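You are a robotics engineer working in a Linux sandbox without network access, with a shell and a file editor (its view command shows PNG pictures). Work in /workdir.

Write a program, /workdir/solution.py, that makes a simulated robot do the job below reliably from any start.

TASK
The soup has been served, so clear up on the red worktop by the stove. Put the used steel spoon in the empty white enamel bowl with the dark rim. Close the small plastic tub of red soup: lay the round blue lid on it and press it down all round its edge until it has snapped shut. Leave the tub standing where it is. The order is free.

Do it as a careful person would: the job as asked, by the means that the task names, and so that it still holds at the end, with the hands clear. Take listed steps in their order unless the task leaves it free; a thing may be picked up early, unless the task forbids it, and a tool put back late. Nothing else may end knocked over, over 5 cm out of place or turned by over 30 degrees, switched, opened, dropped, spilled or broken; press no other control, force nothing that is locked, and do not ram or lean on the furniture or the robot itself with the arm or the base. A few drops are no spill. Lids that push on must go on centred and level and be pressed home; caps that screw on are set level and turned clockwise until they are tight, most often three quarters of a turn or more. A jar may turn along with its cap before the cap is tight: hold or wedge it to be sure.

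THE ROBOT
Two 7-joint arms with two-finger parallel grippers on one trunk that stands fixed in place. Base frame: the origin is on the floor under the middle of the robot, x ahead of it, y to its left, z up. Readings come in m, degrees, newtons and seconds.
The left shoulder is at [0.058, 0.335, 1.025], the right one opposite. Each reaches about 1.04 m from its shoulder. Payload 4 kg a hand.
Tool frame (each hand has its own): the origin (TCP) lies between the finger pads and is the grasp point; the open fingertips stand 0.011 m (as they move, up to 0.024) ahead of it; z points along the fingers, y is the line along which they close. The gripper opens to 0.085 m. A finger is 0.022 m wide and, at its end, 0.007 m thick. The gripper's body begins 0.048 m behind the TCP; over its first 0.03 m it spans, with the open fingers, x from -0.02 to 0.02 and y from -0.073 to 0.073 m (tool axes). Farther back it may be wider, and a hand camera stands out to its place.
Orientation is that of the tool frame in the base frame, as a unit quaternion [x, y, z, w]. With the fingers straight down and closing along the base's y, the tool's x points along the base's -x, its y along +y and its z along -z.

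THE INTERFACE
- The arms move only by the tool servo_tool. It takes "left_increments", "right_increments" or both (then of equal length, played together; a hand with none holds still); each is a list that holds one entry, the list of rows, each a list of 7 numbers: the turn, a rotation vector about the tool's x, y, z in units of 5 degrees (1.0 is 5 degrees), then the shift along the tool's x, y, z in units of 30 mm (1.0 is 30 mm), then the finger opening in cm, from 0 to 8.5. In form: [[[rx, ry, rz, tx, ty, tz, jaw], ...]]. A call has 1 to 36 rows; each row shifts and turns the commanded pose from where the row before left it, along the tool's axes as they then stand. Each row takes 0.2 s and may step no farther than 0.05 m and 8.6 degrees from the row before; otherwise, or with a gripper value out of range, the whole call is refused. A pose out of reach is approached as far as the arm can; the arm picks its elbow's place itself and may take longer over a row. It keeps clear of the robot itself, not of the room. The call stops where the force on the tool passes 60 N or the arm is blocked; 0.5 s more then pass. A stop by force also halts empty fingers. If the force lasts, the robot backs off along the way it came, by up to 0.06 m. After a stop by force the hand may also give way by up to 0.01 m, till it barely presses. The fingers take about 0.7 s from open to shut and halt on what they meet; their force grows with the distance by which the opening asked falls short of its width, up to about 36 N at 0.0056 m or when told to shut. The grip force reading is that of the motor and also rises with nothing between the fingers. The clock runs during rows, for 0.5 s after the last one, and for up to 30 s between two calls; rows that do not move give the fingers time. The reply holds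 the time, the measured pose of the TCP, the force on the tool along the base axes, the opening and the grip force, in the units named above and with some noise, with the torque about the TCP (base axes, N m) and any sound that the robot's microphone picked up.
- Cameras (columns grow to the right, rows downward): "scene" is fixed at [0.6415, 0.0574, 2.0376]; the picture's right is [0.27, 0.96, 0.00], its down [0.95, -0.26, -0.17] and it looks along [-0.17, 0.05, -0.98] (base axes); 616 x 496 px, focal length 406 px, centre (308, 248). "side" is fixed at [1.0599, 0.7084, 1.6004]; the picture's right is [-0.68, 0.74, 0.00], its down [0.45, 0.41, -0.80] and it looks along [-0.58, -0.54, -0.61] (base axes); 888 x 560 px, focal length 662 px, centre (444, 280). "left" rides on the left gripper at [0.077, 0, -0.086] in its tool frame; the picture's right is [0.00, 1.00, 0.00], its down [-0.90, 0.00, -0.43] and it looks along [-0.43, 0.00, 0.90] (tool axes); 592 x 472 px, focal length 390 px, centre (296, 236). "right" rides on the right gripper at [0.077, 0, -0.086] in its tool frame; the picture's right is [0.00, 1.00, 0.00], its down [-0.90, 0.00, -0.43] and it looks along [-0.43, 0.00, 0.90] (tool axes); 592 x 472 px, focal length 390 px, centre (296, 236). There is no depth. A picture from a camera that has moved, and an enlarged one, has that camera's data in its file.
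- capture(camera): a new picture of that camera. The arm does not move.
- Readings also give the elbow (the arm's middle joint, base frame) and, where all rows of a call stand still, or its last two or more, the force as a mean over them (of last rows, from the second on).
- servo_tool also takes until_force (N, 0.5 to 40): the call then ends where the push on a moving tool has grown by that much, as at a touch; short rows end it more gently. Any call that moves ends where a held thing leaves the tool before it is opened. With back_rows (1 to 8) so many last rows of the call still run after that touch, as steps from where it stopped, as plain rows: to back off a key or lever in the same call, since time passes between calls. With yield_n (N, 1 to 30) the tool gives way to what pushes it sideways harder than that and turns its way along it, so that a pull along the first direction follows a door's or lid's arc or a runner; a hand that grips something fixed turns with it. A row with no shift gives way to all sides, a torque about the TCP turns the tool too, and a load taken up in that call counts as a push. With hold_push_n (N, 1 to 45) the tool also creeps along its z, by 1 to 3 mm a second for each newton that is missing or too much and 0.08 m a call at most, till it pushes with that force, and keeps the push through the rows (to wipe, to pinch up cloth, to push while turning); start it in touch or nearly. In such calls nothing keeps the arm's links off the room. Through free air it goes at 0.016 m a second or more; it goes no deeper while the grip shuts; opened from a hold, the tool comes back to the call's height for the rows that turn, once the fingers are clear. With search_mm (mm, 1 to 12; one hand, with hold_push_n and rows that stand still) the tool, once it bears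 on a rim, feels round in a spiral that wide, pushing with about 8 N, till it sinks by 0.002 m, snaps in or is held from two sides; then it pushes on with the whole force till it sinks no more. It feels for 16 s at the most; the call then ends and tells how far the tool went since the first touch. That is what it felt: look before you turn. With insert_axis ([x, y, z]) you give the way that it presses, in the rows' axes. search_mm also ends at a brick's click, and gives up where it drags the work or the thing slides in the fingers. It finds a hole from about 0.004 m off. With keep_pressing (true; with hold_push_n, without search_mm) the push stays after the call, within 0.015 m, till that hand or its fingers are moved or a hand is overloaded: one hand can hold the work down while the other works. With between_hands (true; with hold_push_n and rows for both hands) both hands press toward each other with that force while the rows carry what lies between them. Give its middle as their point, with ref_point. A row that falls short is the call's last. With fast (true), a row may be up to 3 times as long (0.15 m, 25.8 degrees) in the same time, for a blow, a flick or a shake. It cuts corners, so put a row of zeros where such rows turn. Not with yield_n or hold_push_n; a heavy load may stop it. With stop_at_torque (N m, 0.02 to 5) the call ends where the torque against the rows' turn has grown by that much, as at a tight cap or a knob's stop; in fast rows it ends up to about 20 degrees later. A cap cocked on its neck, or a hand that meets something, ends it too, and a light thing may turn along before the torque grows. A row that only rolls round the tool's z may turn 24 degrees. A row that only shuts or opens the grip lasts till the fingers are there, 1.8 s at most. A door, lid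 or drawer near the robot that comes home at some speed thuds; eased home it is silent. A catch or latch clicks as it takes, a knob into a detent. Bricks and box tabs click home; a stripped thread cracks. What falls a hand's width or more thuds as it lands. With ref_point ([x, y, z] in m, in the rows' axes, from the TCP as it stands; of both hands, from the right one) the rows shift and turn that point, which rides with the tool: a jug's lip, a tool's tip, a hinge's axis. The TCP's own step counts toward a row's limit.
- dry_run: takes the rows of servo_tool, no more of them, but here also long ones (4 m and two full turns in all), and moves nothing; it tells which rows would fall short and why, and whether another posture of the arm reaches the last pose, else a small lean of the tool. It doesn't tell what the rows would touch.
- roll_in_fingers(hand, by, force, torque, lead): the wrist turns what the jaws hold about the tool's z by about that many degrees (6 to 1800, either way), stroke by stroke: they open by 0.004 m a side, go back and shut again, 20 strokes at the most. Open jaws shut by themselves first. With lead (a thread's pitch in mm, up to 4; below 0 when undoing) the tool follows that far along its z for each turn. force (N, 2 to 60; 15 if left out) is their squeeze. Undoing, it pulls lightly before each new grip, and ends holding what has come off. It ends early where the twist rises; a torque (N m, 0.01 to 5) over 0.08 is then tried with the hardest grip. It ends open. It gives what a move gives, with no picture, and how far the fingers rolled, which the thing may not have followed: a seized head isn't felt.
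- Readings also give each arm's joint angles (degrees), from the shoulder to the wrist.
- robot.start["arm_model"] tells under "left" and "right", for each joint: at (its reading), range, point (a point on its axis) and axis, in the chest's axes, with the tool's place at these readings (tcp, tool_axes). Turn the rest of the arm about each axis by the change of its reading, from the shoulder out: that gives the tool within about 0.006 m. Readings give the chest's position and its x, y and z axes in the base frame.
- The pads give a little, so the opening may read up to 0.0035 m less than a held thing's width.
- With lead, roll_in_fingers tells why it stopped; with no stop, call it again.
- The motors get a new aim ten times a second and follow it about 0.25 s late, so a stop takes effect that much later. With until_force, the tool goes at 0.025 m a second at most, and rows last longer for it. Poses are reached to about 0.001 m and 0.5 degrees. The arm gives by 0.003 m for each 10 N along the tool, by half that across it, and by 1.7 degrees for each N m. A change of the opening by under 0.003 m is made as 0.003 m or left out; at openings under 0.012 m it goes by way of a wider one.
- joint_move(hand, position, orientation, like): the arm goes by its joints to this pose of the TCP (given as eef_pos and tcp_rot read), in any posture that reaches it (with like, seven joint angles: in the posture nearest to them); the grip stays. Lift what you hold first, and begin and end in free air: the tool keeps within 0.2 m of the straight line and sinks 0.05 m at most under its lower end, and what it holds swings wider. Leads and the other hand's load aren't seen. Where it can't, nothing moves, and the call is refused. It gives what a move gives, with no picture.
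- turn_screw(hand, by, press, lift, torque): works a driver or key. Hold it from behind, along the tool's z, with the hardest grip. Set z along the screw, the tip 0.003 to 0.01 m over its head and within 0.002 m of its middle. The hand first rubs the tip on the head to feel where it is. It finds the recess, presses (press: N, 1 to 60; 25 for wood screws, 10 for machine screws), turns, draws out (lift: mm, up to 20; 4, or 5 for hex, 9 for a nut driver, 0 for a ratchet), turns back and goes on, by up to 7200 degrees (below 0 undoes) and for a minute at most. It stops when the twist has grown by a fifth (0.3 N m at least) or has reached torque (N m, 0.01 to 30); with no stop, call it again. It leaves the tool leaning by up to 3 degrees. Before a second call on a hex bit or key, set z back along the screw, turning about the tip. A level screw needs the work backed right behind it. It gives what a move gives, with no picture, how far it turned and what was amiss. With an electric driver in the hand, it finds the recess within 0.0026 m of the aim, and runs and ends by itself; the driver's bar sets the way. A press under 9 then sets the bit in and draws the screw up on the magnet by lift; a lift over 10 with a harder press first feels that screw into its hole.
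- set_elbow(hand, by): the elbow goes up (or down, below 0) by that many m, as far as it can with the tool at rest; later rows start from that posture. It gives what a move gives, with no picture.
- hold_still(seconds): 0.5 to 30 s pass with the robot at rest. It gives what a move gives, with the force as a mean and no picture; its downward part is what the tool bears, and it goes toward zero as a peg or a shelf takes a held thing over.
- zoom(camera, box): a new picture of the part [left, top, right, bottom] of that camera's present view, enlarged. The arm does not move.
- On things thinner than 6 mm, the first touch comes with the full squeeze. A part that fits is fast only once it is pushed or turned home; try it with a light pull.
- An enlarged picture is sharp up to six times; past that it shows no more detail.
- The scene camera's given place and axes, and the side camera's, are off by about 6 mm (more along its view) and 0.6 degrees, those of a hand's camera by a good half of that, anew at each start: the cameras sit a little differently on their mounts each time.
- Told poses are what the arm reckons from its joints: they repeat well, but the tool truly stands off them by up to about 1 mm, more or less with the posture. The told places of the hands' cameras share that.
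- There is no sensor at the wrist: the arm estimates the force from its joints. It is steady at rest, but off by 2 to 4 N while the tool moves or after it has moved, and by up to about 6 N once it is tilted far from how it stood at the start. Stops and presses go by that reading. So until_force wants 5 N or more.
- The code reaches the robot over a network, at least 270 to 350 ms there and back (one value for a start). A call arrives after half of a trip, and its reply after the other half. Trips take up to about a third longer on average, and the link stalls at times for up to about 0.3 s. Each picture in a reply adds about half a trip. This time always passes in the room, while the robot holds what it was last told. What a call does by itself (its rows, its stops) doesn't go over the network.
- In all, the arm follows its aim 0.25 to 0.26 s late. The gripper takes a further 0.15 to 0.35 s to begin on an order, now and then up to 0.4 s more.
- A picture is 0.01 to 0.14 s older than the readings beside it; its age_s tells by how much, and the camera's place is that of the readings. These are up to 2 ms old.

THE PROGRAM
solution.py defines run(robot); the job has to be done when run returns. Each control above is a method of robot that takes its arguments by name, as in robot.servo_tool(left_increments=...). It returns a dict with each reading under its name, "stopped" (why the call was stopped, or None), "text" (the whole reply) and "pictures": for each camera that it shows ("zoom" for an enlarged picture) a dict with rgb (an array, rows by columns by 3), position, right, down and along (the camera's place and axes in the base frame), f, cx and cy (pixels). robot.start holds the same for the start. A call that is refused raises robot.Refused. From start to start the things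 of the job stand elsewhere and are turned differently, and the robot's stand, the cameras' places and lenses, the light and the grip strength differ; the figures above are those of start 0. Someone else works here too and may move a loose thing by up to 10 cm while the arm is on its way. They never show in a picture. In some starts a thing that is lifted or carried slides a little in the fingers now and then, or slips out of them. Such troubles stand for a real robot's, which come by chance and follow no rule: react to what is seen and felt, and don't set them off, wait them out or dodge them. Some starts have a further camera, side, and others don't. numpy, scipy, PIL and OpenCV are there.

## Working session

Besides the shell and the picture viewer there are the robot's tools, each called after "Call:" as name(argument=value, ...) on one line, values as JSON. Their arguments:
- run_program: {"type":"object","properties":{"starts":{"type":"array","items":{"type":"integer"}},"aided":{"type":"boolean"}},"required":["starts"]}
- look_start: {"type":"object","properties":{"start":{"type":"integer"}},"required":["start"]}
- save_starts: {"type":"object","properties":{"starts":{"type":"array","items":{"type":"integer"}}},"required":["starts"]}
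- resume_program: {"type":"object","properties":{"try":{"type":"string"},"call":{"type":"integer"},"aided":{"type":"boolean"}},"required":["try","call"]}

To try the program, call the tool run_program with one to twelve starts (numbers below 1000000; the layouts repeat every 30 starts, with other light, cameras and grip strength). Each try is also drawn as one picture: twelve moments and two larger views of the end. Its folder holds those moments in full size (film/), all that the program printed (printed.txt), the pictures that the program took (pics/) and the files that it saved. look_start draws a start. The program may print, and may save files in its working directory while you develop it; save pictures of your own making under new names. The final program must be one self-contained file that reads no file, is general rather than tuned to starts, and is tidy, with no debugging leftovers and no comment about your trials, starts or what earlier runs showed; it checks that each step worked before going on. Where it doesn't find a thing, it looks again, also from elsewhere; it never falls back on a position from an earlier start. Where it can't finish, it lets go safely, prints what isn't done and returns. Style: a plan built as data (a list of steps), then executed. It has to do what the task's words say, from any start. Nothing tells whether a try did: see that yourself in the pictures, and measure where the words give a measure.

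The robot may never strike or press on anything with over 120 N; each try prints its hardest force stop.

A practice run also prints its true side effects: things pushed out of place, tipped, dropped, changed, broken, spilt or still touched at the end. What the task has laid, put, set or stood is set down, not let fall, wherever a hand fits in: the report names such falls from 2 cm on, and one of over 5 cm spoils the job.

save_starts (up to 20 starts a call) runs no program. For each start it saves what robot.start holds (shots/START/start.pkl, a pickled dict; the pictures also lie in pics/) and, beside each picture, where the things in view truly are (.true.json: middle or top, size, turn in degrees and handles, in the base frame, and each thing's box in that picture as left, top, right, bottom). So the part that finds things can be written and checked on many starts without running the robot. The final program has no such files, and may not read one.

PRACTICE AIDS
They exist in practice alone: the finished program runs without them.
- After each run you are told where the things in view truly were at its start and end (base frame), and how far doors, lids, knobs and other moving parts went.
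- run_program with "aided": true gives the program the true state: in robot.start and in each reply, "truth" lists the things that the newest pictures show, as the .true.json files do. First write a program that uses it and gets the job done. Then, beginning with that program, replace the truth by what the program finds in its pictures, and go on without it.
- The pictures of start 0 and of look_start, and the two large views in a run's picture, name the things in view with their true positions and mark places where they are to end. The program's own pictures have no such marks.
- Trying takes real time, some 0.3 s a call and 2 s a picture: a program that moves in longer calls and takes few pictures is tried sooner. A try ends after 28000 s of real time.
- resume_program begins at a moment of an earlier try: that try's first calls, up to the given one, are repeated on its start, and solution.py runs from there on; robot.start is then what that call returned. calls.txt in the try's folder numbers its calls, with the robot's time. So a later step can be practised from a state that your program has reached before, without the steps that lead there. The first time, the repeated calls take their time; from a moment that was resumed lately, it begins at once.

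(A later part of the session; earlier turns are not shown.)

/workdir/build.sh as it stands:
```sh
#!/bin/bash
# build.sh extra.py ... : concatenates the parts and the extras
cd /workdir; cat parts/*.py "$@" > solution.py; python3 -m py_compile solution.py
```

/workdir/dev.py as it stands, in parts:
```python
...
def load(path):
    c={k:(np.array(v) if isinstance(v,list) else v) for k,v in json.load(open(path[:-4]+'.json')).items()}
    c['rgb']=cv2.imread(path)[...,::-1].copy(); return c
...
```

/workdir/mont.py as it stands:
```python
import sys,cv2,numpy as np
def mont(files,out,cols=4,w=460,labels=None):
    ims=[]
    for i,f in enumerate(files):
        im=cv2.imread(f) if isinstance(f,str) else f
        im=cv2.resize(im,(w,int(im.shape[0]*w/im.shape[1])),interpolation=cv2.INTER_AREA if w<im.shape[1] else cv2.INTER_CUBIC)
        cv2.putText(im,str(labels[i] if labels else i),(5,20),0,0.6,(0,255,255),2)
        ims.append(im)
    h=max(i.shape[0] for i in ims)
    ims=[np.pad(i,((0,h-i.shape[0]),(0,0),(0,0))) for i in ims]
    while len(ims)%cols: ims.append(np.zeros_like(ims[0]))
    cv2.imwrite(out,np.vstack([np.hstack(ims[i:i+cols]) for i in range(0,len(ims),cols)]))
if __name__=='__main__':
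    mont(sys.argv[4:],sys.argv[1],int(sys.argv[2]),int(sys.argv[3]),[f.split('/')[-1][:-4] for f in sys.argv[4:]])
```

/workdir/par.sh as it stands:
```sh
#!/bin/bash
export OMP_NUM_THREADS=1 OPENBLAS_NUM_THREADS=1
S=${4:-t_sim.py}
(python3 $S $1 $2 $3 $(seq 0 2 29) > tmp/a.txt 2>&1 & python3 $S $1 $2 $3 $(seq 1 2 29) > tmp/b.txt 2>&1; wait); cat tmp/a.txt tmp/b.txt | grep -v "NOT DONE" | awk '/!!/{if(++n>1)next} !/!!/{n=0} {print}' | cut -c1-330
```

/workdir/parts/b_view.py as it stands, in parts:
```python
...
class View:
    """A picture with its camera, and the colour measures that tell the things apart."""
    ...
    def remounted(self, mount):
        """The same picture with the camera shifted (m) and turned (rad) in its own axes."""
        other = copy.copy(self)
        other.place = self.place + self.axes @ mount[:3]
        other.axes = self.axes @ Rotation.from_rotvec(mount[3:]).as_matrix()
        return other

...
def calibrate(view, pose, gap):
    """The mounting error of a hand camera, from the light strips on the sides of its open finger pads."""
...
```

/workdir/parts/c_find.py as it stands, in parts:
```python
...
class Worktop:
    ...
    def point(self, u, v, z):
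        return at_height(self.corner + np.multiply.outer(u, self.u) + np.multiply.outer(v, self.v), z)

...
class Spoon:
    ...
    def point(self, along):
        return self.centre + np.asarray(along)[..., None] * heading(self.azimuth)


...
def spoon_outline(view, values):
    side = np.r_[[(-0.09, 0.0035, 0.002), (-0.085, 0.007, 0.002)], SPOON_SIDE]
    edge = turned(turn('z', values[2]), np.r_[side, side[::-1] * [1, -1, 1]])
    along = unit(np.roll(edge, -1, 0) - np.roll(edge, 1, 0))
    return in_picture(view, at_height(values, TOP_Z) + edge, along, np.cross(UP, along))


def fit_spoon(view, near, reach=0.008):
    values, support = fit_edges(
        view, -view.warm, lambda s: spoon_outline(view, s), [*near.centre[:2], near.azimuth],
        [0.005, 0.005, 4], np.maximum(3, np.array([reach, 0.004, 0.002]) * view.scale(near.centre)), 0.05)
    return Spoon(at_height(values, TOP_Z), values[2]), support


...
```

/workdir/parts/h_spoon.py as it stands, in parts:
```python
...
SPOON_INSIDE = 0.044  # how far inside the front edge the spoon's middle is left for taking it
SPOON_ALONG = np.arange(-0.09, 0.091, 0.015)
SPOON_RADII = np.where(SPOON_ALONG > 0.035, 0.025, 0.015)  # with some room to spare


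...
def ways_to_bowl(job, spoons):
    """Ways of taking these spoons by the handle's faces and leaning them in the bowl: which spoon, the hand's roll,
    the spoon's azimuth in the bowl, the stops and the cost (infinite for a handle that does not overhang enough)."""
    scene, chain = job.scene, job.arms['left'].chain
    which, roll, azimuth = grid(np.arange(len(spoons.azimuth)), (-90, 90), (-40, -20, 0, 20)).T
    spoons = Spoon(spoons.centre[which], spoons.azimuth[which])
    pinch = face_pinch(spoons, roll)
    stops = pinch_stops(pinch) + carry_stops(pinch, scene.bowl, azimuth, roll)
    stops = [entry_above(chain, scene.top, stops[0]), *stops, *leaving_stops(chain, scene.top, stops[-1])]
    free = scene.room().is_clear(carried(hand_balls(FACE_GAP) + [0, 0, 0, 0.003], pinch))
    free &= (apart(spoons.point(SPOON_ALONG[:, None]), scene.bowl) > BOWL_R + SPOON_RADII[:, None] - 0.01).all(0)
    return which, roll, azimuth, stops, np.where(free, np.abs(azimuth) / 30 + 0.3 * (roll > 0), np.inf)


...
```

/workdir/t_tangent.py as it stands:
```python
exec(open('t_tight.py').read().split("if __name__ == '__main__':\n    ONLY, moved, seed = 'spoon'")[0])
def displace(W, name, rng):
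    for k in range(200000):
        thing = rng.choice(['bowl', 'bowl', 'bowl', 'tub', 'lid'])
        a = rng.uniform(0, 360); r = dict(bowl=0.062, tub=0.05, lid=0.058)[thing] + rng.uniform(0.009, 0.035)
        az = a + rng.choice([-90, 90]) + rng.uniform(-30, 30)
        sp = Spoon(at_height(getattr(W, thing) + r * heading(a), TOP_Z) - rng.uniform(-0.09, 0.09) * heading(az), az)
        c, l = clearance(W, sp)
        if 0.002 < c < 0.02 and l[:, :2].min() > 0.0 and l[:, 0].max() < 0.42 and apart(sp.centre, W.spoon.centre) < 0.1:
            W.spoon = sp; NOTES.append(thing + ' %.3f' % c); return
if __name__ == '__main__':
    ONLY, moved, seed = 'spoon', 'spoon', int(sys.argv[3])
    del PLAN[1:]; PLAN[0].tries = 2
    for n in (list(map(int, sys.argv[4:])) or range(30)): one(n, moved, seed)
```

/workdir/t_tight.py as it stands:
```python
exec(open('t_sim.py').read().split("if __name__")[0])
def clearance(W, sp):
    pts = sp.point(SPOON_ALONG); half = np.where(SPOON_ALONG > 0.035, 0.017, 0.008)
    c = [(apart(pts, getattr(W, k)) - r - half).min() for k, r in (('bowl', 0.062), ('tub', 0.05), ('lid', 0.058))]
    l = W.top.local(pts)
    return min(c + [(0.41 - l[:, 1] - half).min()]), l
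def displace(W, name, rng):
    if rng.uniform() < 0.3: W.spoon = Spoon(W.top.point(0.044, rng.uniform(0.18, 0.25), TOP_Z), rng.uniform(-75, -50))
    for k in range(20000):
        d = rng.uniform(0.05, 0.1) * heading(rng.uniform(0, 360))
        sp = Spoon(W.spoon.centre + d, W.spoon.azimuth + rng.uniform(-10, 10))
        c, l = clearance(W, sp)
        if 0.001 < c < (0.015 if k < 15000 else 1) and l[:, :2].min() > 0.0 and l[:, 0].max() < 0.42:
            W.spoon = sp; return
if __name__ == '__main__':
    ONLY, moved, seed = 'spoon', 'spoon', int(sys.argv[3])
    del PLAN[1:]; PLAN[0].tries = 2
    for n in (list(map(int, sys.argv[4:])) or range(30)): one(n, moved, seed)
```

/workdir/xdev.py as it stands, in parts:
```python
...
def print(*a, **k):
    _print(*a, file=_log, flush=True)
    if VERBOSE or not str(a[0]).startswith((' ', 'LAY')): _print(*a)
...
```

```bash
cd /workdir && python3 - <<'EOF'
def sub(f, a, b):
    s = open(f).read(); assert a in s, (f, a); open(f, 'w').write(s.replace(a, b))
sub('parts/h_spoon.py', """SPOON_ALONG = np.arange(-0.09, 0.091, 0.015)
SPOON_RADII = np.where(SPOON_ALONG > 0.035, 0.025, 0.015)  # with some room to spare
""", """SPOON_ALONG = np.linspace(-0.083, 0.072, 12)
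SPOON_RADII = np.where(SPOON_ALONG > 0.035, 0.026, 0.015)  # discs that cover it with some room to spare
""")
sub('parts/h_spoon.py', "BOWL_R + SPOON_RADII[:, None] - 0.01)", "BOWL_R + SPOON_RADII[:, None] + 0.006)")
sub('t_tight.py', "pts = sp.point(SPOON_ALONG); half = np.where(SPOON_ALONG > 0.035, 0.017, 0.008)", "A = np.arange(-0.09, 0.091, 0.015); pts = sp.point(A); half = np.where(A > 0.035, 0.017, 0.008)")
EOF
(./par.sh spoon none 0; for s in 7 9 10; do ./par.sh spoon spoon $s t_tangent.py; done) > tmp/tangent.txt 2>&1; head -30 tmp/tangent.txt; cut -c1-300 tmp/tangent.txt | grep -B1 -A1 "^   " ; grep -c PRESS tmp/tangent.txt; grep -c "^[0-9]" tmp/tangent.txt; awk '{n=gsub(/\[tilt/,"&"); if (n>2) print}' tmp/tangent.txt
```

```text
0 none 0 7s jm 9 (1s) (2s) lPRESS[tilt 20 tw -60 ld 0.0 -> v 0.15 sk 88] (2s) lpinch[tilt 11 tw -105 ld 0.0 -> v 0.24 sk -17] roll -90 az 0 
2 none 0 3s jm 9 (2s) rpinch[tilt 33 tw 45 ld 0.0 -> v 0.24 sk -15] roll 90 az 0 
4 none 0 3s jm 7 (2s) lpinch[tilt 0 tw 15 ld 0.0 -> v 0.21 sk -20] roll 90 az 0 
6 none 0 3s jm 7 (2s) lpinch[tilt 0 tw -60 ld 0.0 -> v 0.24 sk -19] roll 90 az 0 
8 none 0 3s jm 7 (2s) lpinch[tilt 11 tw -90 ld 0.0 -> v 0.21 sk -21] roll -90 az 0 
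10 none 0 3s jm 7 (2s) lpinch[tilt 22 tw -75 ld 0.0 -> v 0.24 sk -8] roll -90 az 0 
12 none 0 4s jm 7 (2s) lpinch[tilt 11 tw -15 ld 0.0 -> v 0.21 sk -21] roll -90 az 0 
14 none 0 4s jm 9 (3s) rpinch[tilt 33 tw 60 ld 0.0 -> v 0.18 sk -16] roll 90 az 0 
16 none 0 3s jm 7 (1s) lpinch[tilt 11 tw -75 ld 0.0 -> v 0.24 sk -12] roll 90 az 0 
18 none 0 3s jm 7 (2s) lpinch[tilt 0 tw 90 ld 0.0 -> v 0.21 sk -12] roll 90 az -20 
20 none 0 3s jm 7 (2s) lpinch[tilt 0 tw 105 ld 0.0 -> v 0.21 sk -22] roll -90 az 0 
22 none 0 5s jm 10 (3s) rpinch[tilt 33 tw 105 ld 0.0 -> v 0.18 sk -16] roll -90 az 0 
24 none 0 3s jm 7 (2s) lpinch[tilt 0 tw -105 ld 0.0 -> v 0.24 sk -17] roll -90 az 0 
26 none 0 4s jm 10 (2s) rpinch[tilt 55 tw 30 ld 0.0 -> v 0.24 sk -28] roll -90 az 0 
28 none 0 3s jm 7 (2s) lpinch[tilt 0 tw 75 ld 0.0 -> v 0.24 sk -18] roll -90 az 0 
1 none 0 3s jm 7 (2s) lpinch[tilt 0 tw 60 ld 0.0 -> v 0.21 sk -23] roll -90 az 0 
3 none 0 4s jm 7 (2s) lpinch[tilt 0 tw -90 ld 0.0 -> v 0.24 sk -7] roll -90 az -20 
5 none 0 7s jm 8 (3s) lpinch[tilt 33 tw 90 ld 0.0 -> v 0.15 sk -75] (2s) lpinch[tilt 0 tw 60 ld 0.0 -> v 0.24 sk -15] roll 90 az -20 
7 none 0 4s jm 7 (2s) lpinch[tilt 0 tw -120 ld 0.0 -> v 0.24 sk -18] roll -90 az 0 
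9 none 0 3s jm 7 (2s) lpinch[tilt 0 tw -75 ld 0.0 -> v 0.24 sk -10] roll -90 az 0 
11 none 0 4s jm 7 (2s) lpinch[tilt 11 tw 75 ld 0.0 -> v 0.21 sk -21] roll 90 az 0 
13 none 0 3s jm 7 (2s) lpinch[tilt 22 tw -105 ld 0.0 -> v 0.21 sk -13] roll -90 az 0 
15 none 0 3s jm 7 (2s) lpinch[tilt 22 tw -30 ld 0.0 -> v 0.21 sk -15] roll -90 az -20 
17 none 0 3s jm 8 (2s) lpinch[tilt 0 tw 120 ld 0.0 -> v 0.21 sk -26] roll 90 az 0 
19 none 0 6s jm 9 (3s) lpinch[tilt 22 tw 90 ld 0.0 -> v 0.15 sk -55] (2s) lpinch[tilt 0 tw 30 ld 0.0 -> v 0.21 sk -25] roll 90 az 0 
21 none 0 3s jm 7 (2s) lpinch[tilt 11 tw -75 ld 0.0 -> v 0.21 sk -22] roll -90 az 0 
23 none 0 5s jm 10 (2s) rpinch[tilt 55 tw 0 ld 0.0 -> v 0.15 sk -50] (2s) lpinch[tilt 0 tw 30 ld 0.0 -> v 0.21 sk -20] roll 90 az -20 
25 none 0 4s jm 7 (2s) lpinch[tilt 44 tw -75 ld 0.0 -> v 0.24 sk -8] roll -90 az -20 
27 none 0 3s jm 7 (1s) lpinch[tilt 0 tw -90 ld 0.0 -> v 0.24 sk -10] roll -90 az -20 
29 none 0 3s jm 8 (2s) rpinch[tilt 44 tw 60 ld 0.0 -> v 0.18 sk -32] roll 90 az -20 
6 spoon 7 9s jm 16 (2s) lpinch[tilt 22 tw 15 ld 0.5 -> v 0.15 sk -93] (2s) lpinch[tilt 22 tw 15 ld 0.5 -> v 0.21 sk -78] (2s) rpinch[tilt 44 tw 30 ld 0.0 -> v 0.24 sk -48] (2s) lpinch[tilt 0 tw 30 ld 0.0 -> v 0.24 sk -18] roll 90 az 0 
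   spoon [0.092 0.234] 207 lid [0.128 0.088] tub [0.313 0.084] bowl [0.296 0.275]
   That did not work: the spoon does not get to the edge.
8 spoon 7 3s jm 7 (2s) lpinch[tilt 22 tw 0 ld 0.0 -> v 0.24 sk -18] roll -90 az 0 
--
6 spoon 9 9s jm 16 (2s) lpinch[tilt 22 tw 15 ld 0.5 -> v 0.15 sk -96] (2s) lpinch[tilt 22 tw 15 ld 0.0 -> v 0.21 sk -81] (2s) rpinch[tilt 44 tw 30 ld 0.0 -> v 0.24 sk -51] (2s) lpinch[tilt 11 tw 30 ld 0.0 -> v 0.21 sk -21] roll 90 az 0 
   spoon [0.092 0.215] 204 lid [0.128 0.088] tub [0.313 0.084] bowl [0.296 0.275]
   That did not work: the spoon does not get to the edge.
8 spoon 9 6s jm 9 (1s) (2s) lPRESS[tilt 35 tw 60 ld 0.0 -> v 0.19 sk -72] (2s) lpinch[tilt 0 tw 60 ld 0.0 -> v 0.24 sk -12] roll -90 az 0 
20
120
6 spoon 7 9s jm 16 (2s) lpinch[tilt 22 tw 15 ld 0.5 -> v 0.15 sk -93] (2s) lpinch[tilt 22 tw 15 ld 0.5 -> v 0.21 sk -78] (2s) rpinch[tilt 44 tw 30 ld 0.0 -> v 0.24 sk -48] (2s) lpinch[tilt 0 tw 30 ld 0.0 -> v 0.24 sk -18] roll 90 az 0 
6 spoon 9 9s jm 16 (2s) lpinch[tilt 22 tw 15 ld 0.5 -> v 0.15 sk -96] (2s) lpinch[tilt 22 tw 15 ld 0.0 -> v 0.21 sk -81] (2s) rpinch[tilt 44 tw 30 ld 0.0 -> v 0.24 sk -51] (2s) lpinch[tilt 11 tw 30 ld 0.0 -> v 0.21 sk -21] roll 90 az 0 
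```

```bash
cd /workdir && ./build.sh xdev.py
```

```text
(no output)
```

Call:
run_program(starts=[210,203,206,216,215,199,198,200,208,209,194,212])

```text
start 210: the program ran to its end; ended at 368 s after 161 calls; force stops 0; side effects: none; picture: runs/060_start210/film.png
truly, at the start (base frame, m): spoon middle [0.765, 0.171, 0.914], turned 73.0 degrees; enamel bowl middle [0.849, 0.031, 0.953], turned -49.0 degrees; soup tub middle [0.765, -0.14, 0.945], turned -85.0 degrees; soup tub lid middle [0.597, -0.039, 0.915], turned -135.0 degrees
truly, at the end (base frame, m): spoon middle [0.819, 0.032, 0.966], turned 0.0 degrees; enamel bowl middle [0.849, 0.031, 0.953], turned -49.0 degrees; soup tub middle [0.768, -0.139, 0.945], turned -85.0 degrees; soup tub lid middle [0.768, -0.139, 0.978], turned -130.0 degrees
truly, parts that move: front right burner knob turns from 0 (shut) to 170 (open) degrees: 0 at the start, 0 to 0 on the way, 0 at the end; stove-side top drawer slides from 0 (shut) to 410 (open) mm: 0 at the start, 0 to 0 on the way, 0 at the end; back right burner knob turns from 0 (shut) to 170 (open) degrees: 0 at the start, 0 to 0 on the way, 0 at the end; stove-side second drawer slides from 0 (shut) to 410 (open) mm: 0 at the start, 0 to 0 on the way, 0 at the end; hood light switch turns from -12 (shut) to 12 (open) degrees: -12 at the start, -12 to -12 on the way, -12 at the end
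Now: put the spoon in the bowl.
Now: lay the lid on the tub.
Now: centre the lid.
Now: press the lid shut all round.
Done: put the spoon in the bowl.
Done: lay the lid on the tub.
Done: centre the lid.
Done: press the lid shut all round.

start 203: the program ran to its end; ended at 397 s after 183 calls; force stops 0; side effects: none; picture: runs/060_start203/film.png
truly, at the start (base frame, m): spoon middle [0.759, 0.138, 0.914], turned -95.0 degrees; enamel bowl middle [0.967, -0.07, 0.953], turned 41.0 degrees; soup tub middle [0.779, -0.254, 0.945], turned -66.0 degrees; soup tub lid middle [0.658, -0.121, 0.915], turned -135.0 degrees
truly, at the end (base frame, m): spoon middle [0.936, -0.06, 0.967], turned -20.0 degrees; enamel bowl middle [0.967, -0.07, 0.953], turned 41.0 degrees; soup tub middle [0.779, -0.254, 0.945], turned -66.0 degrees
truly, parts that move: front right burner knob turns from 0 (shut) to 170 (open) degrees: 0 at the start, 0 to 0 on the way, 0 at the end; stove-side top drawer slides from 0 (shut) to 410 (open) mm: 0 at the start, 0 to 0 on the way, 0 at the end; back right burner knob turns from 0 (shut) to 170 (open) degrees: 0 at the start, 0 to 0 on the way, 0 at the end; stove-side second drawer slides from 0 (shut) to 410 (open) mm: 0 at the start, 0 to 0 on the way, 0 at the end
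Now: put the spoon in the bowl.
That did not work: the fingers missed the spoon.
Now: put the spoon in the bowl.
Now: lay the lid on the tub.
Now: press the lid shut all round.
Done: put the spoon in the bowl.
Done: lay the lid on the tub.
Done: centre the lid.
Done: press the lid shut all round.

start 206: the program ran to its end; ended at 420 s after 180 calls; force stops 0; side effects: none; picture: runs/060_start206/film.png
truly, at the start (base frame, m): spoon middle [0.725, 0.11, 0.914], turned -103.0 degrees; enamel bowl middle [0.882, -0.013, 0.953], turned -135.0 degrees; soup tub middle [0.805, -0.176, 0.945], turned 57.0 degrees; soup tub lid middle [0.61, -0.073, 0.915], turned -135.0 degrees
truly, at the end (base frame, m): spoon middle [0.851, -0.012, 0.966], turned -1.0 degrees; enamel bowl middle [0.882, -0.013, 0.953], turned -135.0 degrees; soup tub middle [0.81, -0.172, 0.945], turned 57.0 degrees
truly, parts that move: front right burner knob turns from 0 (shut) to 170 (open) degrees: 0 at the start, 0 to 0 on the way, 0 at the end; stove-side top drawer slides from 0 (shut) to 410 (open) mm: 0 at the start, 0 to 0 on the way, 0 at the end; back right burner knob turns from 0 (shut) to 170 (open) degrees: 0 at the start, 0 to 0 on the way, 0 at the end; stove-side second drawer slides from 0 (shut) to 410 (open) mm: 0 at the start, 0 to 0 on the way, 0 at the end
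Now: put the spoon in the bowl.
That did not work: the fingers missed the spoon.
Now: put the spoon in the bowl.
Now: lay the lid on the tub.
Now: centre the lid.
Now: press the lid shut all round.
Done: put the spoon in the bowl.
Done: lay the lid on the tub.
Done: centre the lid.
Done: press the lid shut all round.

start 216: the program ran to its end; ended at 719 s after 305 calls; force stops 0; side effects: none; picture: runs/060_start216/film.png
truly, at the start (base frame, m): spoon middle [0.754, 0.158, 0.914], turned -4.0 degrees; enamel bowl middle [0.915, -0.039, 0.953], turned 42.0 degrees; soup tub middle [0.791, -0.187, 0.945], turned 9.0 degrees
truly, at the end (base frame, m): spoon middle [0.754, 0.158, 0.914], turned -4.0 degrees; enamel bowl middle [0.915, -0.039, 0.953], turned 42.0 degrees; soup tub middle [0.793, -0.185, 0.945], turned 8.0 degrees
truly, parts that move: front right burner knob turns from 0 (shut) to 170 (open) degrees: 0 at the start, 0 to 0 on the way, 0 at the end; stove-side top drawer slides from 0 (shut) to 410 (open) mm: 0 at the start, 0 to 0 on the way, 0 at the end; back right burner knob turns from 0 (shut) to 170 (open) degrees: 0 at the start, 0 to 0 on the way, 0 at the end; stove-side second drawer slides from 0 (shut) to 410 (open) mm: 0 at the start, 0 to 0 on the way, 0 at the end
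Now: put the spoon in the bowl.
That did not work: the spoon is no longer where it was.
Now: put the spoon in the bowl.
That did not work: the spoon is no longer where it was.
Now: put the spoon in the bowl.
That did not work: the spoon is no longer where it was.
Now: put the spoon in the bowl.
That did not work: the spoon is no longer where it was.
Now: lay the lid on the tub.
That did not work: the lid has slipped in the fingers.
Now: lay the lid on the tub.
Now: centre the lid.
Now: press the lid shut all round.
Now: put the spoon in the bowl.
That did not work: the spoon is no longer where it was.
Now: put the spoon in the bowl.
That did not work: the spoon is no longer where it was.
Now: put the spoon in the bowl.
That did not work: the spoon is no longer where it was.
Now: put the spoon in the bowl.
That did not work: the spoon is no longer where it was.
Now: put the spoon in the bowl.
That did not work: the spoon is no longer where it was.
Now: put the spoon in the bowl.
That did not work: the spoon is no longer where it was.
Now: put the spoon in the bowl.
That did not work: the spoon is no longer where it was.
Now: put the spoon in the bowl.
That did not work: the spoon is no longer where it was.
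Now: put the spoon in the bowl.
That did not work: the spoon is no longer where it was.
Now: put the spoon in the bowl.
That did not work: the spoon is no longer where it was.
Now: put the spoon in the bowl.
That did not work: the spoon is no longer where it was.
Now: put the spoon in the bowl.
That did not work: the spoon is no longer where it was.
Now: put the spoon in the bowl.
That did not work: the spoon is no longer where it was.
Now: put the spoon in the bowl.
That did not work: the spoon is no longer where it was.
Now: put the spoon in the bowl.
That did not work: the spoon is no longer where it was.
Now: put the spoon in the bowl.
That did not work: the spoon is no longer where it was.
NOT DONE: put the spoon in the bowl.
Done: lay the lid on the tub.
Done: centre the lid.
Done: press the lid shut all round.

start 215: the program ran to its end; ended at 462 s after 201 calls; force stops 0; side effects: none; picture: runs/060_start215/film.png
truly, at the start (base frame, m): spoon middle [0.8, 0.146, 0.914], turned 150.0 degrees; enamel bowl middle [0.975, -0.034, 0.953], turned -135.0 degrees; soup tub middle [0.8, -0.243, 0.945], turned 25.0 degrees
truly, at the end (base frame, m): spoon middle [0.948, -0.024, 0.965], turned -20.0 degrees; enamel bowl middle [0.975, -0.034, 0.953], turned -135.0 degrees; soup tub middle [0.801, -0.238, 0.945], turned 25.0 degrees; soup tub lid middle [0.801, -0.238, 0.978], turned -137.0 degrees; stove-side top drawer middle [0.796, -0.014, 0.768], slid to 0.0 (shut 0.0, open 0.41)
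truly, parts that move: front right burner knob turns from 0 (shut) to 170 (open) degrees: 0 at the start, 0 to 0 on the way, 0 at the end; stove-side top drawer slides from 0 (shut) to 410 (open) mm: 0 at the start, 0 to 0 on the way, 0 at the end; back right burner knob turns from 0 (shut) to 170 (open) degrees: 0 at the start, 0 to 0 on the way, 0 at the end; stove-side second drawer slides from 0 (shut) to 410 (open) mm: 0 at the start, 0 to 0 on the way, 0 at the end; end wall cabinet door turns from 0 (shut) to 95 (open) degrees: 0 at the start, 0 to 0 on the way, 0 at the end
Now: put the spoon in the bowl.
That did not work: the fingers missed the spoon.
Now: put the spoon in the bowl.
Now: lay the lid on the tub.
Now: centre the lid.
Now: press the lid shut all round.
Done: put the spoon in the bowl.
Done: lay the lid on the tub.
Done: centre the lid.
Done: press the lid shut all round.

start 199: the program ran to its end; ended at 389 s after 159 calls; force stops 0; side effects: none; picture: runs/060_start199/film.png
truly, at the start (base frame, m): spoon middle [0.776, 0.135, 0.914], turned 170.0 degrees; enamel bowl middle [0.95, -0.013, 0.953], turned -41.0 degrees; soup tub middle [0.83, -0.242, 0.945], turned 118.0 degrees
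truly, at the end (base frame, m): spoon middle [0.918, -0.013, 0.966], turned 0.0 degrees; enamel bowl middle [0.95, -0.013, 0.953], turned -41.0 degrees; soup tub middle [0.834, -0.233, 0.945], turned 118.0 degrees
truly, parts that move: front right burner knob turns from 0 (shut) to 170 (open) degrees: 0 at the start, 0 to 0 on the way, 0 at the end; stove-side top drawer slides from 0 (shut) to 410 (open) mm: 0 at the start, 0 to 0 on the way, 0 at the end; back right burner knob turns from 0 (shut) to 170 (open) degrees: 0 at the start, 0 to 0 on the way, 0 at the end; stove-side second drawer slides from 0 (shut) to 410 (open) mm: 0 at the start, 0 to 0 on the way, 0 at the end; end wall cabinet door turns from 0 (shut) to 95 (open) degrees: 0 at the start, 0 to 0 on the way, 0 at the end
Now: put the spoon in the bowl.
Now: lay the lid on the tub.
Now: centre the lid.
Now: centre the lid.
Now: press the lid shut all round.
Done: put the spoon in the bowl.
Done: lay the lid on the tub.
Done: centre the lid.
Done: press the lid shut all round.

start 198: the program ran to its end; ended at 302 s after 131 calls; force stops 0; side effects: none; picture: runs/060_start198/film.png
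truly, at the start (base frame, m): spoon middle [0.648, 0.072, 0.914], turned -147.0 degrees; enamel bowl middle [0.799, 0.009, 0.953], turned 26.0 degrees; soup tub middle [0.653, -0.159, 0.945], turned -151.0 degrees; soup tub lid middle [0.524, -0.042, 0.915], turned -135.0 degrees
truly, at the end (base frame, m): spoon middle [0.768, 0.008, 0.966], turned 0.0 degrees; enamel bowl middle [0.799, 0.009, 0.953], turned 26.0 degrees; soup tub middle [0.654, -0.159, 0.945], turned -151.0 degrees; soup tub lid middle [0.654, -0.159, 0.978], turned -149.0 degrees
truly, parts that move: stove-side top drawer slides from 0 (shut) to 410 (open) mm: 0 at the start, 0 to 0 on the way, 0 at the end; front right burner knob turns from 0 (shut) to 170 (open) degrees: 0 at the start, 0 to 0 on the way, 0 at the end; back right burner knob turns from 0 (shut) to 170 (open) degrees: 0 at the start, 0 to 0 on the way, 0 at the end; stove-side second drawer slides from 0 (shut) to 410 (open) mm: 0 at the start, 0 to 0 on the way, 0 at the end
Now: put the spoon in the bowl.
Now: lay the lid on the tub.
Now: press the lid shut all round.
Done: put the spoon in the bowl.
Done: lay the lid on the tub.
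Done: centre the lid.
Done: press the lid shut all round.

start 200: the program ran to its end; ended at 308 s after 131 calls; force stops 0; side effects: none; picture: runs/060_start200/film.png
truly, at the start (base frame, m): spoon middle [0.658, 0.108, 0.914], turned -172.0 degrees; enamel bowl middle [0.846, 0.046, 0.953], turned -134.0 degrees; soup tub middle [0.682, -0.133, 0.945], turned -103.0 degrees; soup tub lid middle [0.527, -0.039, 0.915], turned -135.0 degrees
truly, at the end (base frame, m): spoon middle [0.816, 0.049, 0.966], turned -1.0 degrees; enamel bowl middle [0.846, 0.046, 0.953], turned -134.0 degrees; soup tub middle [0.683, -0.132, 0.945], turned -102.0 degrees; soup tub lid middle [0.683, -0.132, 0.978], turned -140.0 degrees
truly, parts that move: front right burner knob turns from 0 (shut) to 170 (open) degrees: 0 at the start, 0 to 0 on the way, 0 at the end; stove-side top drawer slides from 0 (shut) to 410 (open) mm: 0 at the start, 0 to 0 on the way, 0 at the end; back right burner knob turns from 0 (shut) to 170 (open) degrees: 0 at the start, 0 to 0 on the way, 0 at the end; stove-side second drawer slides from 0 (shut) to 410 (open) mm: 0 at the start, 0 to 0 on the way, 0 at the end; oven temperature knob turns from 0 (shut) to 260 (open) degrees: 0 at the start, 0 to 0 on the way, 0 at the end
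Now: put the spoon in the bowl.
Now: lay the lid on the tub.
Now: press the lid shut all round.
Done: put the spoon in the bowl.
Done: lay the lid on the tub.
Done: centre the lid.
Done: press the lid shut all round.

start 208: the program ran to its end; ended at 360 s after 151 calls; force stops 0; side effects: none; picture: runs/060_start208/film.png
truly, at the start (base frame, m): spoon middle [0.677, 0.12, 0.914], turned -138.0 degrees; enamel bowl middle [0.837, -0.012, 0.953], turned -135.0 degrees; soup tub middle [0.685, -0.175, 0.945], turned -44.0 degrees; soup tub lid middle [0.564, -0.072, 0.915], turned -135.0 degrees
truly, at the end (base frame, m): spoon middle [0.809, -0.005, 0.965], turned 5.0 degrees; enamel bowl middle [0.838, -0.011, 0.953], turned -136.0 degrees; soup tub middle [0.685, -0.175, 0.945], turned -44.0 degrees; soup tub lid middle [0.685, -0.175, 0.978], turned -141.0 degrees
truly, parts that move: front right burner knob turns from 0 (shut) to 170 (open) degrees: 0 at the start, 0 to 0 on the way, 0 at the end; stove-side top drawer slides from 0 (shut) to 410 (open) mm: 0 at the start, 0 to 0 on the way, 0 at the end; back right burner knob turns from 0 (shut) to 170 (open) degrees: 0 at the start, 0 to 0 on the way, 0 at the end; stove-side second drawer slides from 0 (shut) to 410 (open) mm: 0 at the start, 0 to 0 on the way, 0 at the end
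Now: put the spoon in the bowl.
Now: lay the lid on the tub.
That did not work: the lid has slipped in the fingers.
Now: lay the lid on the tub.
Now: press the lid shut all round.
Done: put the spoon in the bowl.
Done: lay the lid on the tub.
Done: centre the lid.
Done: press the lid shut all round.

start 209: the program ran to its end; ended at 303 s after 129 calls; force stops 0; side effects: none; picture: runs/060_start209/film.png
truly, at the start (base frame, m): spoon middle [0.792, 0.054, 0.914], turned -137.0 degrees; enamel bowl middle [0.972, -0.031, 0.953], turned -135.0 degrees; soup tub middle [0.844, -0.129, 0.945], turned -45.0 degrees
truly, at the end (base frame, m): spoon middle [0.942, -0.021, 0.966], turned -20.0 degrees; enamel bowl middle [0.972, -0.031, 0.953], turned -135.0 degrees; soup tub middle [0.845, -0.129, 0.945], turned -44.0 degrees
truly, parts that move: stove-side top drawer slides from 0 (shut) to 410 (open) mm: 0 at the start, 0 to 0 on the way, 0 at the end; front right burner knob turns from 0 (shut) to 170 (open) degrees: 0 at the start, 0 to 0 on the way, 0 at the end; back right burner knob turns from 0 (shut) to 170 (open) degrees: 0 at the start, 0 to 0 on the way, 0 at the end; stove-side second drawer slides from 0 (shut) to 410 (open) mm: 0 at the start, 0 to 0 on the way, 0 at the end
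Now: put the spoon in the bowl.
Now: lay the lid on the tub.
Now: press the lid shut all round.
Done: put the spoon in the bowl.
Done: lay the lid on the tub.
Done: centre the lid.
Done: press the lid shut all round.

start 194: the program ran to its end; ended at 396 s after 170 calls; force stops 0; side effects: none; picture: runs/060_start194/film.png
truly, at the start (base frame, m): spoon middle [0.74, 0.1, 0.914], turned -121.0 degrees; enamel bowl middle [0.846, -0.051, 0.953], turned 135.0 degrees; soup tub middle [0.685, -0.165, 0.945], turned -15.0 degrees; soup tub lid middle [0.559, -0.078, 0.915], turned -135.0 degrees
truly, at the end (base frame, m): spoon middle [0.814, -0.051, 0.966], turned 0.0 degrees; enamel bowl middle [0.846, -0.051, 0.953], turned 135.0 degrees; soup tub middle [0.686, -0.163, 0.945], turned -15.0 degrees; soup tub lid middle [0.686, -0.163, 0.978], turned -144.0 degrees
truly, parts that move: stove-side top drawer slides from 0 (shut) to 410 (open) mm: 0 at the start, 0 to 0 on the way, 0 at the end; front right burner knob turns from 0 (shut) to 170 (open) degrees: 0 at the start, 0 to 0 on the way, 0 at the end; back right burner knob turns from 0 (shut) to 170 (open) degrees: 0 at the start, 0 to 0 on the way, 0 at the end; stove-side second drawer slides from 0 (shut) to 410 (open) mm: 0 at the start, 0 to 0 on the way, 0 at the end; hood light switch turns from -12 (shut) to 12 (open) degrees: -12 at the start, -12 to -12 on the way, -12 at the end
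Now: put the spoon in the bowl.
That did not work: the spoon is no longer where it was.
Now: put the spoon in the bowl.
That did not work: the fingers met something on the way to the spoon.
Now: put the spoon in the bowl.
Now: lay the lid on the tub.
Now: centre the lid.
Now: press the lid shut all round.
Done: put the spoon in the bowl.
Done: lay the lid on the tub.
Done: centre the lid.
Done: press the lid shut all round.

start 212: the program ran to its end; ended at 417 s after 168 calls; force stops 0; side effects: none; picture: runs/060_start212/film.png
truly, at the start (base frame, m): spoon middle [0.712, 0.077, 0.914], turned -105.0 degrees; enamel bowl middle [0.837, -0.116, 0.953], turned -14.0 degrees; soup tub middle [0.743, -0.327, 0.945], turned -113.0 degrees; soup tub lid middle [0.604, -0.137, 0.915], turned -135.0 degrees
truly, at the end (base frame, m): spoon middle [0.805, -0.116, 0.967], turned 0.0 degrees; enamel bowl middle [0.837, -0.116, 0.953], turned -14.0 degrees; soup tub middle [0.743, -0.318, 0.945], turned -113.0 degrees
truly, parts that move: stove-side top drawer slides from 0 (shut) to 410 (open) mm: 0 at the start, 0 to 0 on the way, 0 at the end; front right burner knob turns from 0 (shut) to 170 (open) degrees: 0 at the start, 0 to 0 on the way, 0 at the end; back right burner knob turns from 0 (shut) to 170 (open) degrees: 0 at the start, 0 to 0 on the way, 0 at the end; stove-side second drawer slides from 0 (shut) to 410 (open) mm: 0 at the start, 0 to 0 on the way, 0 at the end; hood light switch turns from -12 (shut) to 12 (open) degrees: -12 at the start, -12 to -12 on the way, -12 at the end
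Now: put the spoon in the bowl.
Now: lay the lid on the tub.
That did not work: the lid has slipped in the fingers.
Now: lay the lid on the tub.
Now: centre the lid.
Now: press the lid shut all round.
Done: put the spoon in the bowl.
Done: lay the lid on the tub.
Done: centre the lid.
Done: press the lid shut all round.
```

```bash
cd /workdir && cut -c1-200 runs/060_start216/log.txt | grep -v "fit_round\|fit_tilted\|find_" | head -32; ls runs/060_start216/pics | grep png | head -12; echo; grep -B14 -A10 "met something" runs/060_start194/log.txt | cut -c1-220; grep "fit_spoon\|did not" runs/060_start194/log.txt | cut -c1-200
```

```text
  #1 capture scene 
    fit_worktop -> (Worktop(corner=array([ 0.5078, -0.0312,  0.91  ]), azimuth=np.float64(-44.925694914155834)), 0.967)
  #2 joint_move r t=8 [0.3, -0.4798, 1.1998] F [2.0, 1.2, 1.1] gap 0.0851 G 0.0 [ 16 -23  35  95   7  85  20]
  #3 joint_move l t=15 [0.6311, 0.1289, 1.2946] F [-0.4, -1.7, -0.3] gap 0.0851 G 0.1 [ -4  18 -18  56 -19  70  35]
  #4 capture left 
    fit_worktop -> (Worktop(corner=array([ 0.4995, -0.0154,  0.91  ]), azimuth=np.float64(-44.8422772450553)), 0.925)
    fit_spoon -> (Spoon(centre=array([0.7552, 0.1587, 0.91  ]), azimuth=np.float64(-3.372843497012995)), 0.446)
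Now: put the spoon in the bowl.
    plan_slide -> (left, [ 16.0469  25.4518   3.7199  52.648   -1.6382 101.9344  -9.6268], [(array([0.5339, 0.2092, 1.16  ]), array([[ 0.9983, -0.0588,  0.    ],
       [-0.0588, -0.9983, -0.    ],
       [ 0.    ,  0.    , -1.    ]])), (array([0.6757, 0.1715, 1.0341]), array([[ 0.9983, -0.0588,  0.    ],
       [-0.0588, -0.9983, -0.    ],
       [ 0.    ,  0.    , -1.    ]]))], (-0.040, [[ 0.9983 -0.0588  0.    ]
 [-0.0588 -0.9983 -0.    ]
 [ 0.      0.     -1.    ]], True), [array([-0.0553, -0.0349,  0.    ]), np.float64(-60.0), np.float64(0.0)])
  #5 servo_tool l t=20 [0.6309, 0.1287, 1.2946] F [-0.3, -1.6, -0.3] gap 0.04 G 0.1 [ -4  18 -18  56 -19  70  35]
  #6 joint_move l t=24 [0.5341, 0.2092, 1.1595] F [-0.5, -1.8, 1.6] gap 0.04 G 0.0 [ 16  25   3  53  -1 102 -10]
  #7 servo_tool l t=26 [0.6753, 0.1714, 1.034] F [-2.7, -0.9, 0.3] gap 0.04 G 0.1 [ 15  50   3  30  -2  99 -10]
  #8 capture left 
    fit_spoon -> (Spoon(centre=array([0.766 , 0.1569, 0.91  ]), azimuth=np.float64(-3.5369541670067397)), 0.638)
That did not work: the spoon is no longer where it was.
  #9 servo_tool l t=28 [0.6748, 0.171, 1.0643] F [-0.9, 0.8, 0.8] gap 0.04 G 0.0 [ 15  52   3  20  -3 107 -10]
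  #10 servo_tool l t=31 [0.5338, 0.2093, 1.1605] F [-1.1, -1.9, -1.0] gap 0.04 G 0.0 [ 15  25   2  53  -1 102 -10]
  #11 joint_move l t=34 [0.6222, 0.1447, 1.2947] F [1.9, -1.8, 1.0] gap 0.04 G 0.1 [ -6  16 -17  59 -21  70  37]
  #12 servo_tool l t=36 [0.622, 0.1448, 1.2946] F [1.9, -1.8, 1.0] gap 0.0851 G 0.1 [ -6  16 -17  59 -21  70  37]
  #13 capture left 
    fit_worktop -> (Worktop(corner=array([ 0.5005, -0.0159,  0.91  ]), azimuth=np.float64(-44.88278176218595)), 0.883)
    fit_spoon -> (Spoon(centre=array([0.7552, 0.158 , 0.91  ]), azimuth=np.float64(-3.0972907568421024)), 0.500)
Now: put the spoon in the bowl.
    plan_slide -> (left, [ 16.1643  25.4493   3.8209  52.6524  -1.6823 101.9347  -9.9376], [(array([0.5338, 0.2087, 1.16  ]), array([[ 0.9985, -0.054 ,  0.    ],
       [-0.054 , -0.9985, -0.    ],
       [ 0.    ,  0.    , -1.    ]])), (array([0.6755, 0.1708, 1.0341]), array([[ 0.9985, -0.054 ,  0.    ],
000_left.png
000_right.png
000_scene.png
000_side.png
001_scene.png
006_left.png
012_left.png
018_left.png
024_left.png
030_left.png
036_left.png
042_left.png

    fit_tilted_lid -> ([ 0.5595 -0.0787  0.919 ], [-0.0249 -0.0114  0.9996], 1.000)
    fit_tilted_lid -> ([ 0.557  -0.0629  0.965 ], [-0.0491 -0.2292  0.9721], 0.679)
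    find_lid -> ([ 0.5599 -0.0783  0.92  ], [0. 0. 1.])
    fit_round -> ([ 0.686 -0.165  0.98 ], 0.956)
    find_tub -> [ 0.686 -0.165  0.98 ]
  #38 joint_move l t=98 [0.817, 0.3778, 1.2743] F [3.8, -0.9, 0.7] gap 0.0851 G 0.1 [ -2  21   4  85  30  -6 -48]
  #39 joint_move l t=103 [0.5901, 0.1937, 1.1599] F [-0.8, -0.5, -1.4] gap 0.0851 G 0.1 [ -27   31  -10  106   89  -83 -133]
  #40 servo_tool l t=105 [0.5903, 0.1937, 1.16] F [-0.9, -0.4, -1.5] gap 0.0256 G 0.1 [ -27   31  -10  106   89  -83 -133]
  #41 servo_tool l t=107 [0.5902, 0.1938, 0.9969] F [0.9, 0.7, -3.0] gap 0.0256 G 0.0 [ -26   51   -9  110   89  -82 -109]
  #42 capture left 
    fit_spoon -> (Spoon(centre=array([0.6476, 0.0611, 0.91  ]), azimuth=np.float64(293.6931083799301)), 0.804)
  #43 servo_tool l t=110 [0.597, 0.1772, 0.9111] F [0.1, 1.9, -0.7] gap 0.0256 G 0.1 [ -24   63   -8  106   87  -82 -100]
  #44 servo_tool l t=111 [0.5963, 0.1775, 0.9115] F [1.2, 1.0, -1.6] gap 0.0256 G 0.1 [ -24   63   -8  107   87  -82 -100]
  #45 servo_tool l t=112 [0.5991, 0.172, 0.9117] F [-2.0, 0.1, 0.0] gap 0.0256 G 0.0 [ -23   63   -9  106   87  -82 -101] stopped in row 3 (left hand): the force on the tool changed by as much as was asked; the c
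That did not work: the fingers met something on the way to the spoon.
  #46 servo_tool l t=114 [0.5871, 0.1999, 0.9122] F [-0.6, -1.8, -2.7] gap 0.0256 G 0.0 [ -26   63   -7  107   90  -83 -101]
  #47 servo_tool l t=117 [0.5864, 0.1995, 1.1608] F [0.4, 0.1, -5.2] gap 0.0256 G 0.1 [ -28   31  -10  105   91  -83 -134]
  #48 joint_move l t=121 [0.5896, 0.1063, 1.2951] F [1.3, 0.2, -2.4] gap 0.0256 G 0.1 [   2   11  -11   64  158  -67 -146]
  #49 servo_tool l t=123 [0.5897, 0.1065, 1.2947] F [1.2, 0.1, -2.5] gap 0.0851 G 0.1 [   2   11  -11   64  158  -67 -146]
  #50 capture left 
    fit_worktop -> (Worktop(corner=array([ 0.4674, -0.0523,  0.91  ]), azimuth=np.float64(-45.11721940151379)), 0.771)
    fit_round -> ([ 0.8503 -0.0533  0.994 ], 0.789)
    find_bowl -> [ 0.8503 -0.0533  0.994 ]
    fit_spoon -> (Spoon(centre=array([0.6484, 0.0638, 0.91  ]), azimuth=np.float64(293.86714889915254)), 0.964)
    fit_round -> ([ 0.5607 -0.0782  0.92  ], 1.000)
    fit_spoon -> (Spoon(centre=array([0.7423, 0.0997, 0.91  ]), azimuth=np.float64(238.57970672972664)), 1.000)
    fit_spoon -> (Spoon(centre=array([0.7408, 0.102 , 0.91  ]), azimuth=np.float64(238.51695798992367)), 0.917)
    fit_spoon -> (Spoon(centre=array([0.7408, 0.102 , 0.91  ]), azimuth=np.float64(238.51695798992367)), 0.000)
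That did not work: the spoon is no longer where it was.
    fit_spoon -> (Spoon(centre=array([0.6785, 0.0832, 0.91  ]), azimuth=np.float64(233.80770362850214)), 1.000)
    fit_spoon -> (Spoon(centre=array([0.6777, 0.0837, 0.91  ]), azimuth=np.float64(233.80793799215493)), 1.000)
    fit_spoon -> (Spoon(centre=array([0.6774, 0.084 , 0.91  ]), azimuth=np.float64(233.75258962450087)), 0.975)
    fit_spoon -> (Spoon(centre=array([0.6476, 0.0636, 0.91  ]), azimuth=np.float64(293.75857435330187)), 0.964)
    fit_spoon -> (Spoon(centre=array([0.6476, 0.0611, 0.91  ]), azimuth=np.float64(293.6931083799301)), 0.804)
That did not work: the fingers met something on the way to the spoon.
    fit_spoon -> (Spoon(centre=array([0.6484, 0.0638, 0.91  ]), azimuth=np.float64(293.86714889915254)), 0.964)
    fit_spoon -> (Spoon(centre=array([0.6472, 0.0618, 0.91  ]), azimuth=np.float64(293.69749903838925)), 0.804)
    fit_spoon -> (Spoon(centre=array([ 0.6428, -0.2   ,  0.91  ]), azimuth=np.float64(84.77599899733731)), 0.161)
    fit_spoon -> (Spoon(centre=array([0.6369, 0.1294, 0.91  ]), azimuth=np.float64(182.21773954921343)), 0.196)
    fit_spoon -> (Spoon(centre=array([ 0.8597, -0.2309,  0.91  ]), azimuth=np.float64(240.09397959075224)), 0.321)
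    fit_spoon -> (Spoon(centre=array([ 0.8765, -0.2037,  0.91  ]), azimuth=np.float64(54.231372425871626)), 0.321)
```

```bash
cd /workdir && cat > t_sp.py <<'EOF'
exec(''.join(open(f).read() for f in sorted(__import__('glob').glob('parts/*.py'))))
import dev, sys, json
d = 'runs/060_start216/pics/'
c0 = dev.load(d + '000_left.png'); 
def pose_of(c):
    v = View(c); cam = np.array([[0, 1, 0], [-0.9, 0, -0.43], [-0.43, 0, 0.9]]).T
    R = v.axes @ Rotation.from_matrix(cam).as_matrix().T
    return v.place - R @ [0.077, 0, -0.086], R
mount = calibrate(View(c0), pose_of(c0), 0.0853); print(mount)
out = []
for f in ('006_left.png', '012_left.png'):
    c = dev.load(d + f); v = View(c).remounted(mount)
    im = c['rgb'][..., ::-1].copy(); wm = cv2.cvtColor(np.clip(128 - 300 * v.warm, 0, 255).astype(np.uint8), cv2.COLOR_GRAY2BGR)
    sp, s = fit_spoon(v, Spoon(np.array([0.7552, 0.1587, 0.91]), -3.4)); print(sp, s)
    for vals, col in (([0.754, 0.158, -4], (0, 255, 0)), ([*sp.centre[:2], sp.azimuth], (255, 0, 255))):
        for q in spoon_outline(v, vals)[0]: cv2.circle(wm, tuple(int(x) for x in q), 1, col, -1)
    out.append(np.r_[im, wm])
cv2.imwrite('tmp/m.png', np.concatenate(out, 1))
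EOF
python3 t_sp.py
```

```text
[ 0.00159233 -0.0022601   0.00436776 -0.0059576   0.0027124   0.00699999]
Spoon(centre=array([0.75533329, 0.158383  , 0.91      ]), azimuth=np.float64(-3.3914470989764087)) 0.3392857142857143
Spoon(centre=array([0.76616896, 0.15686929, 0.91      ]), azimuth=np.float64(-3.577878992070855)) 0.6377551020408164
```

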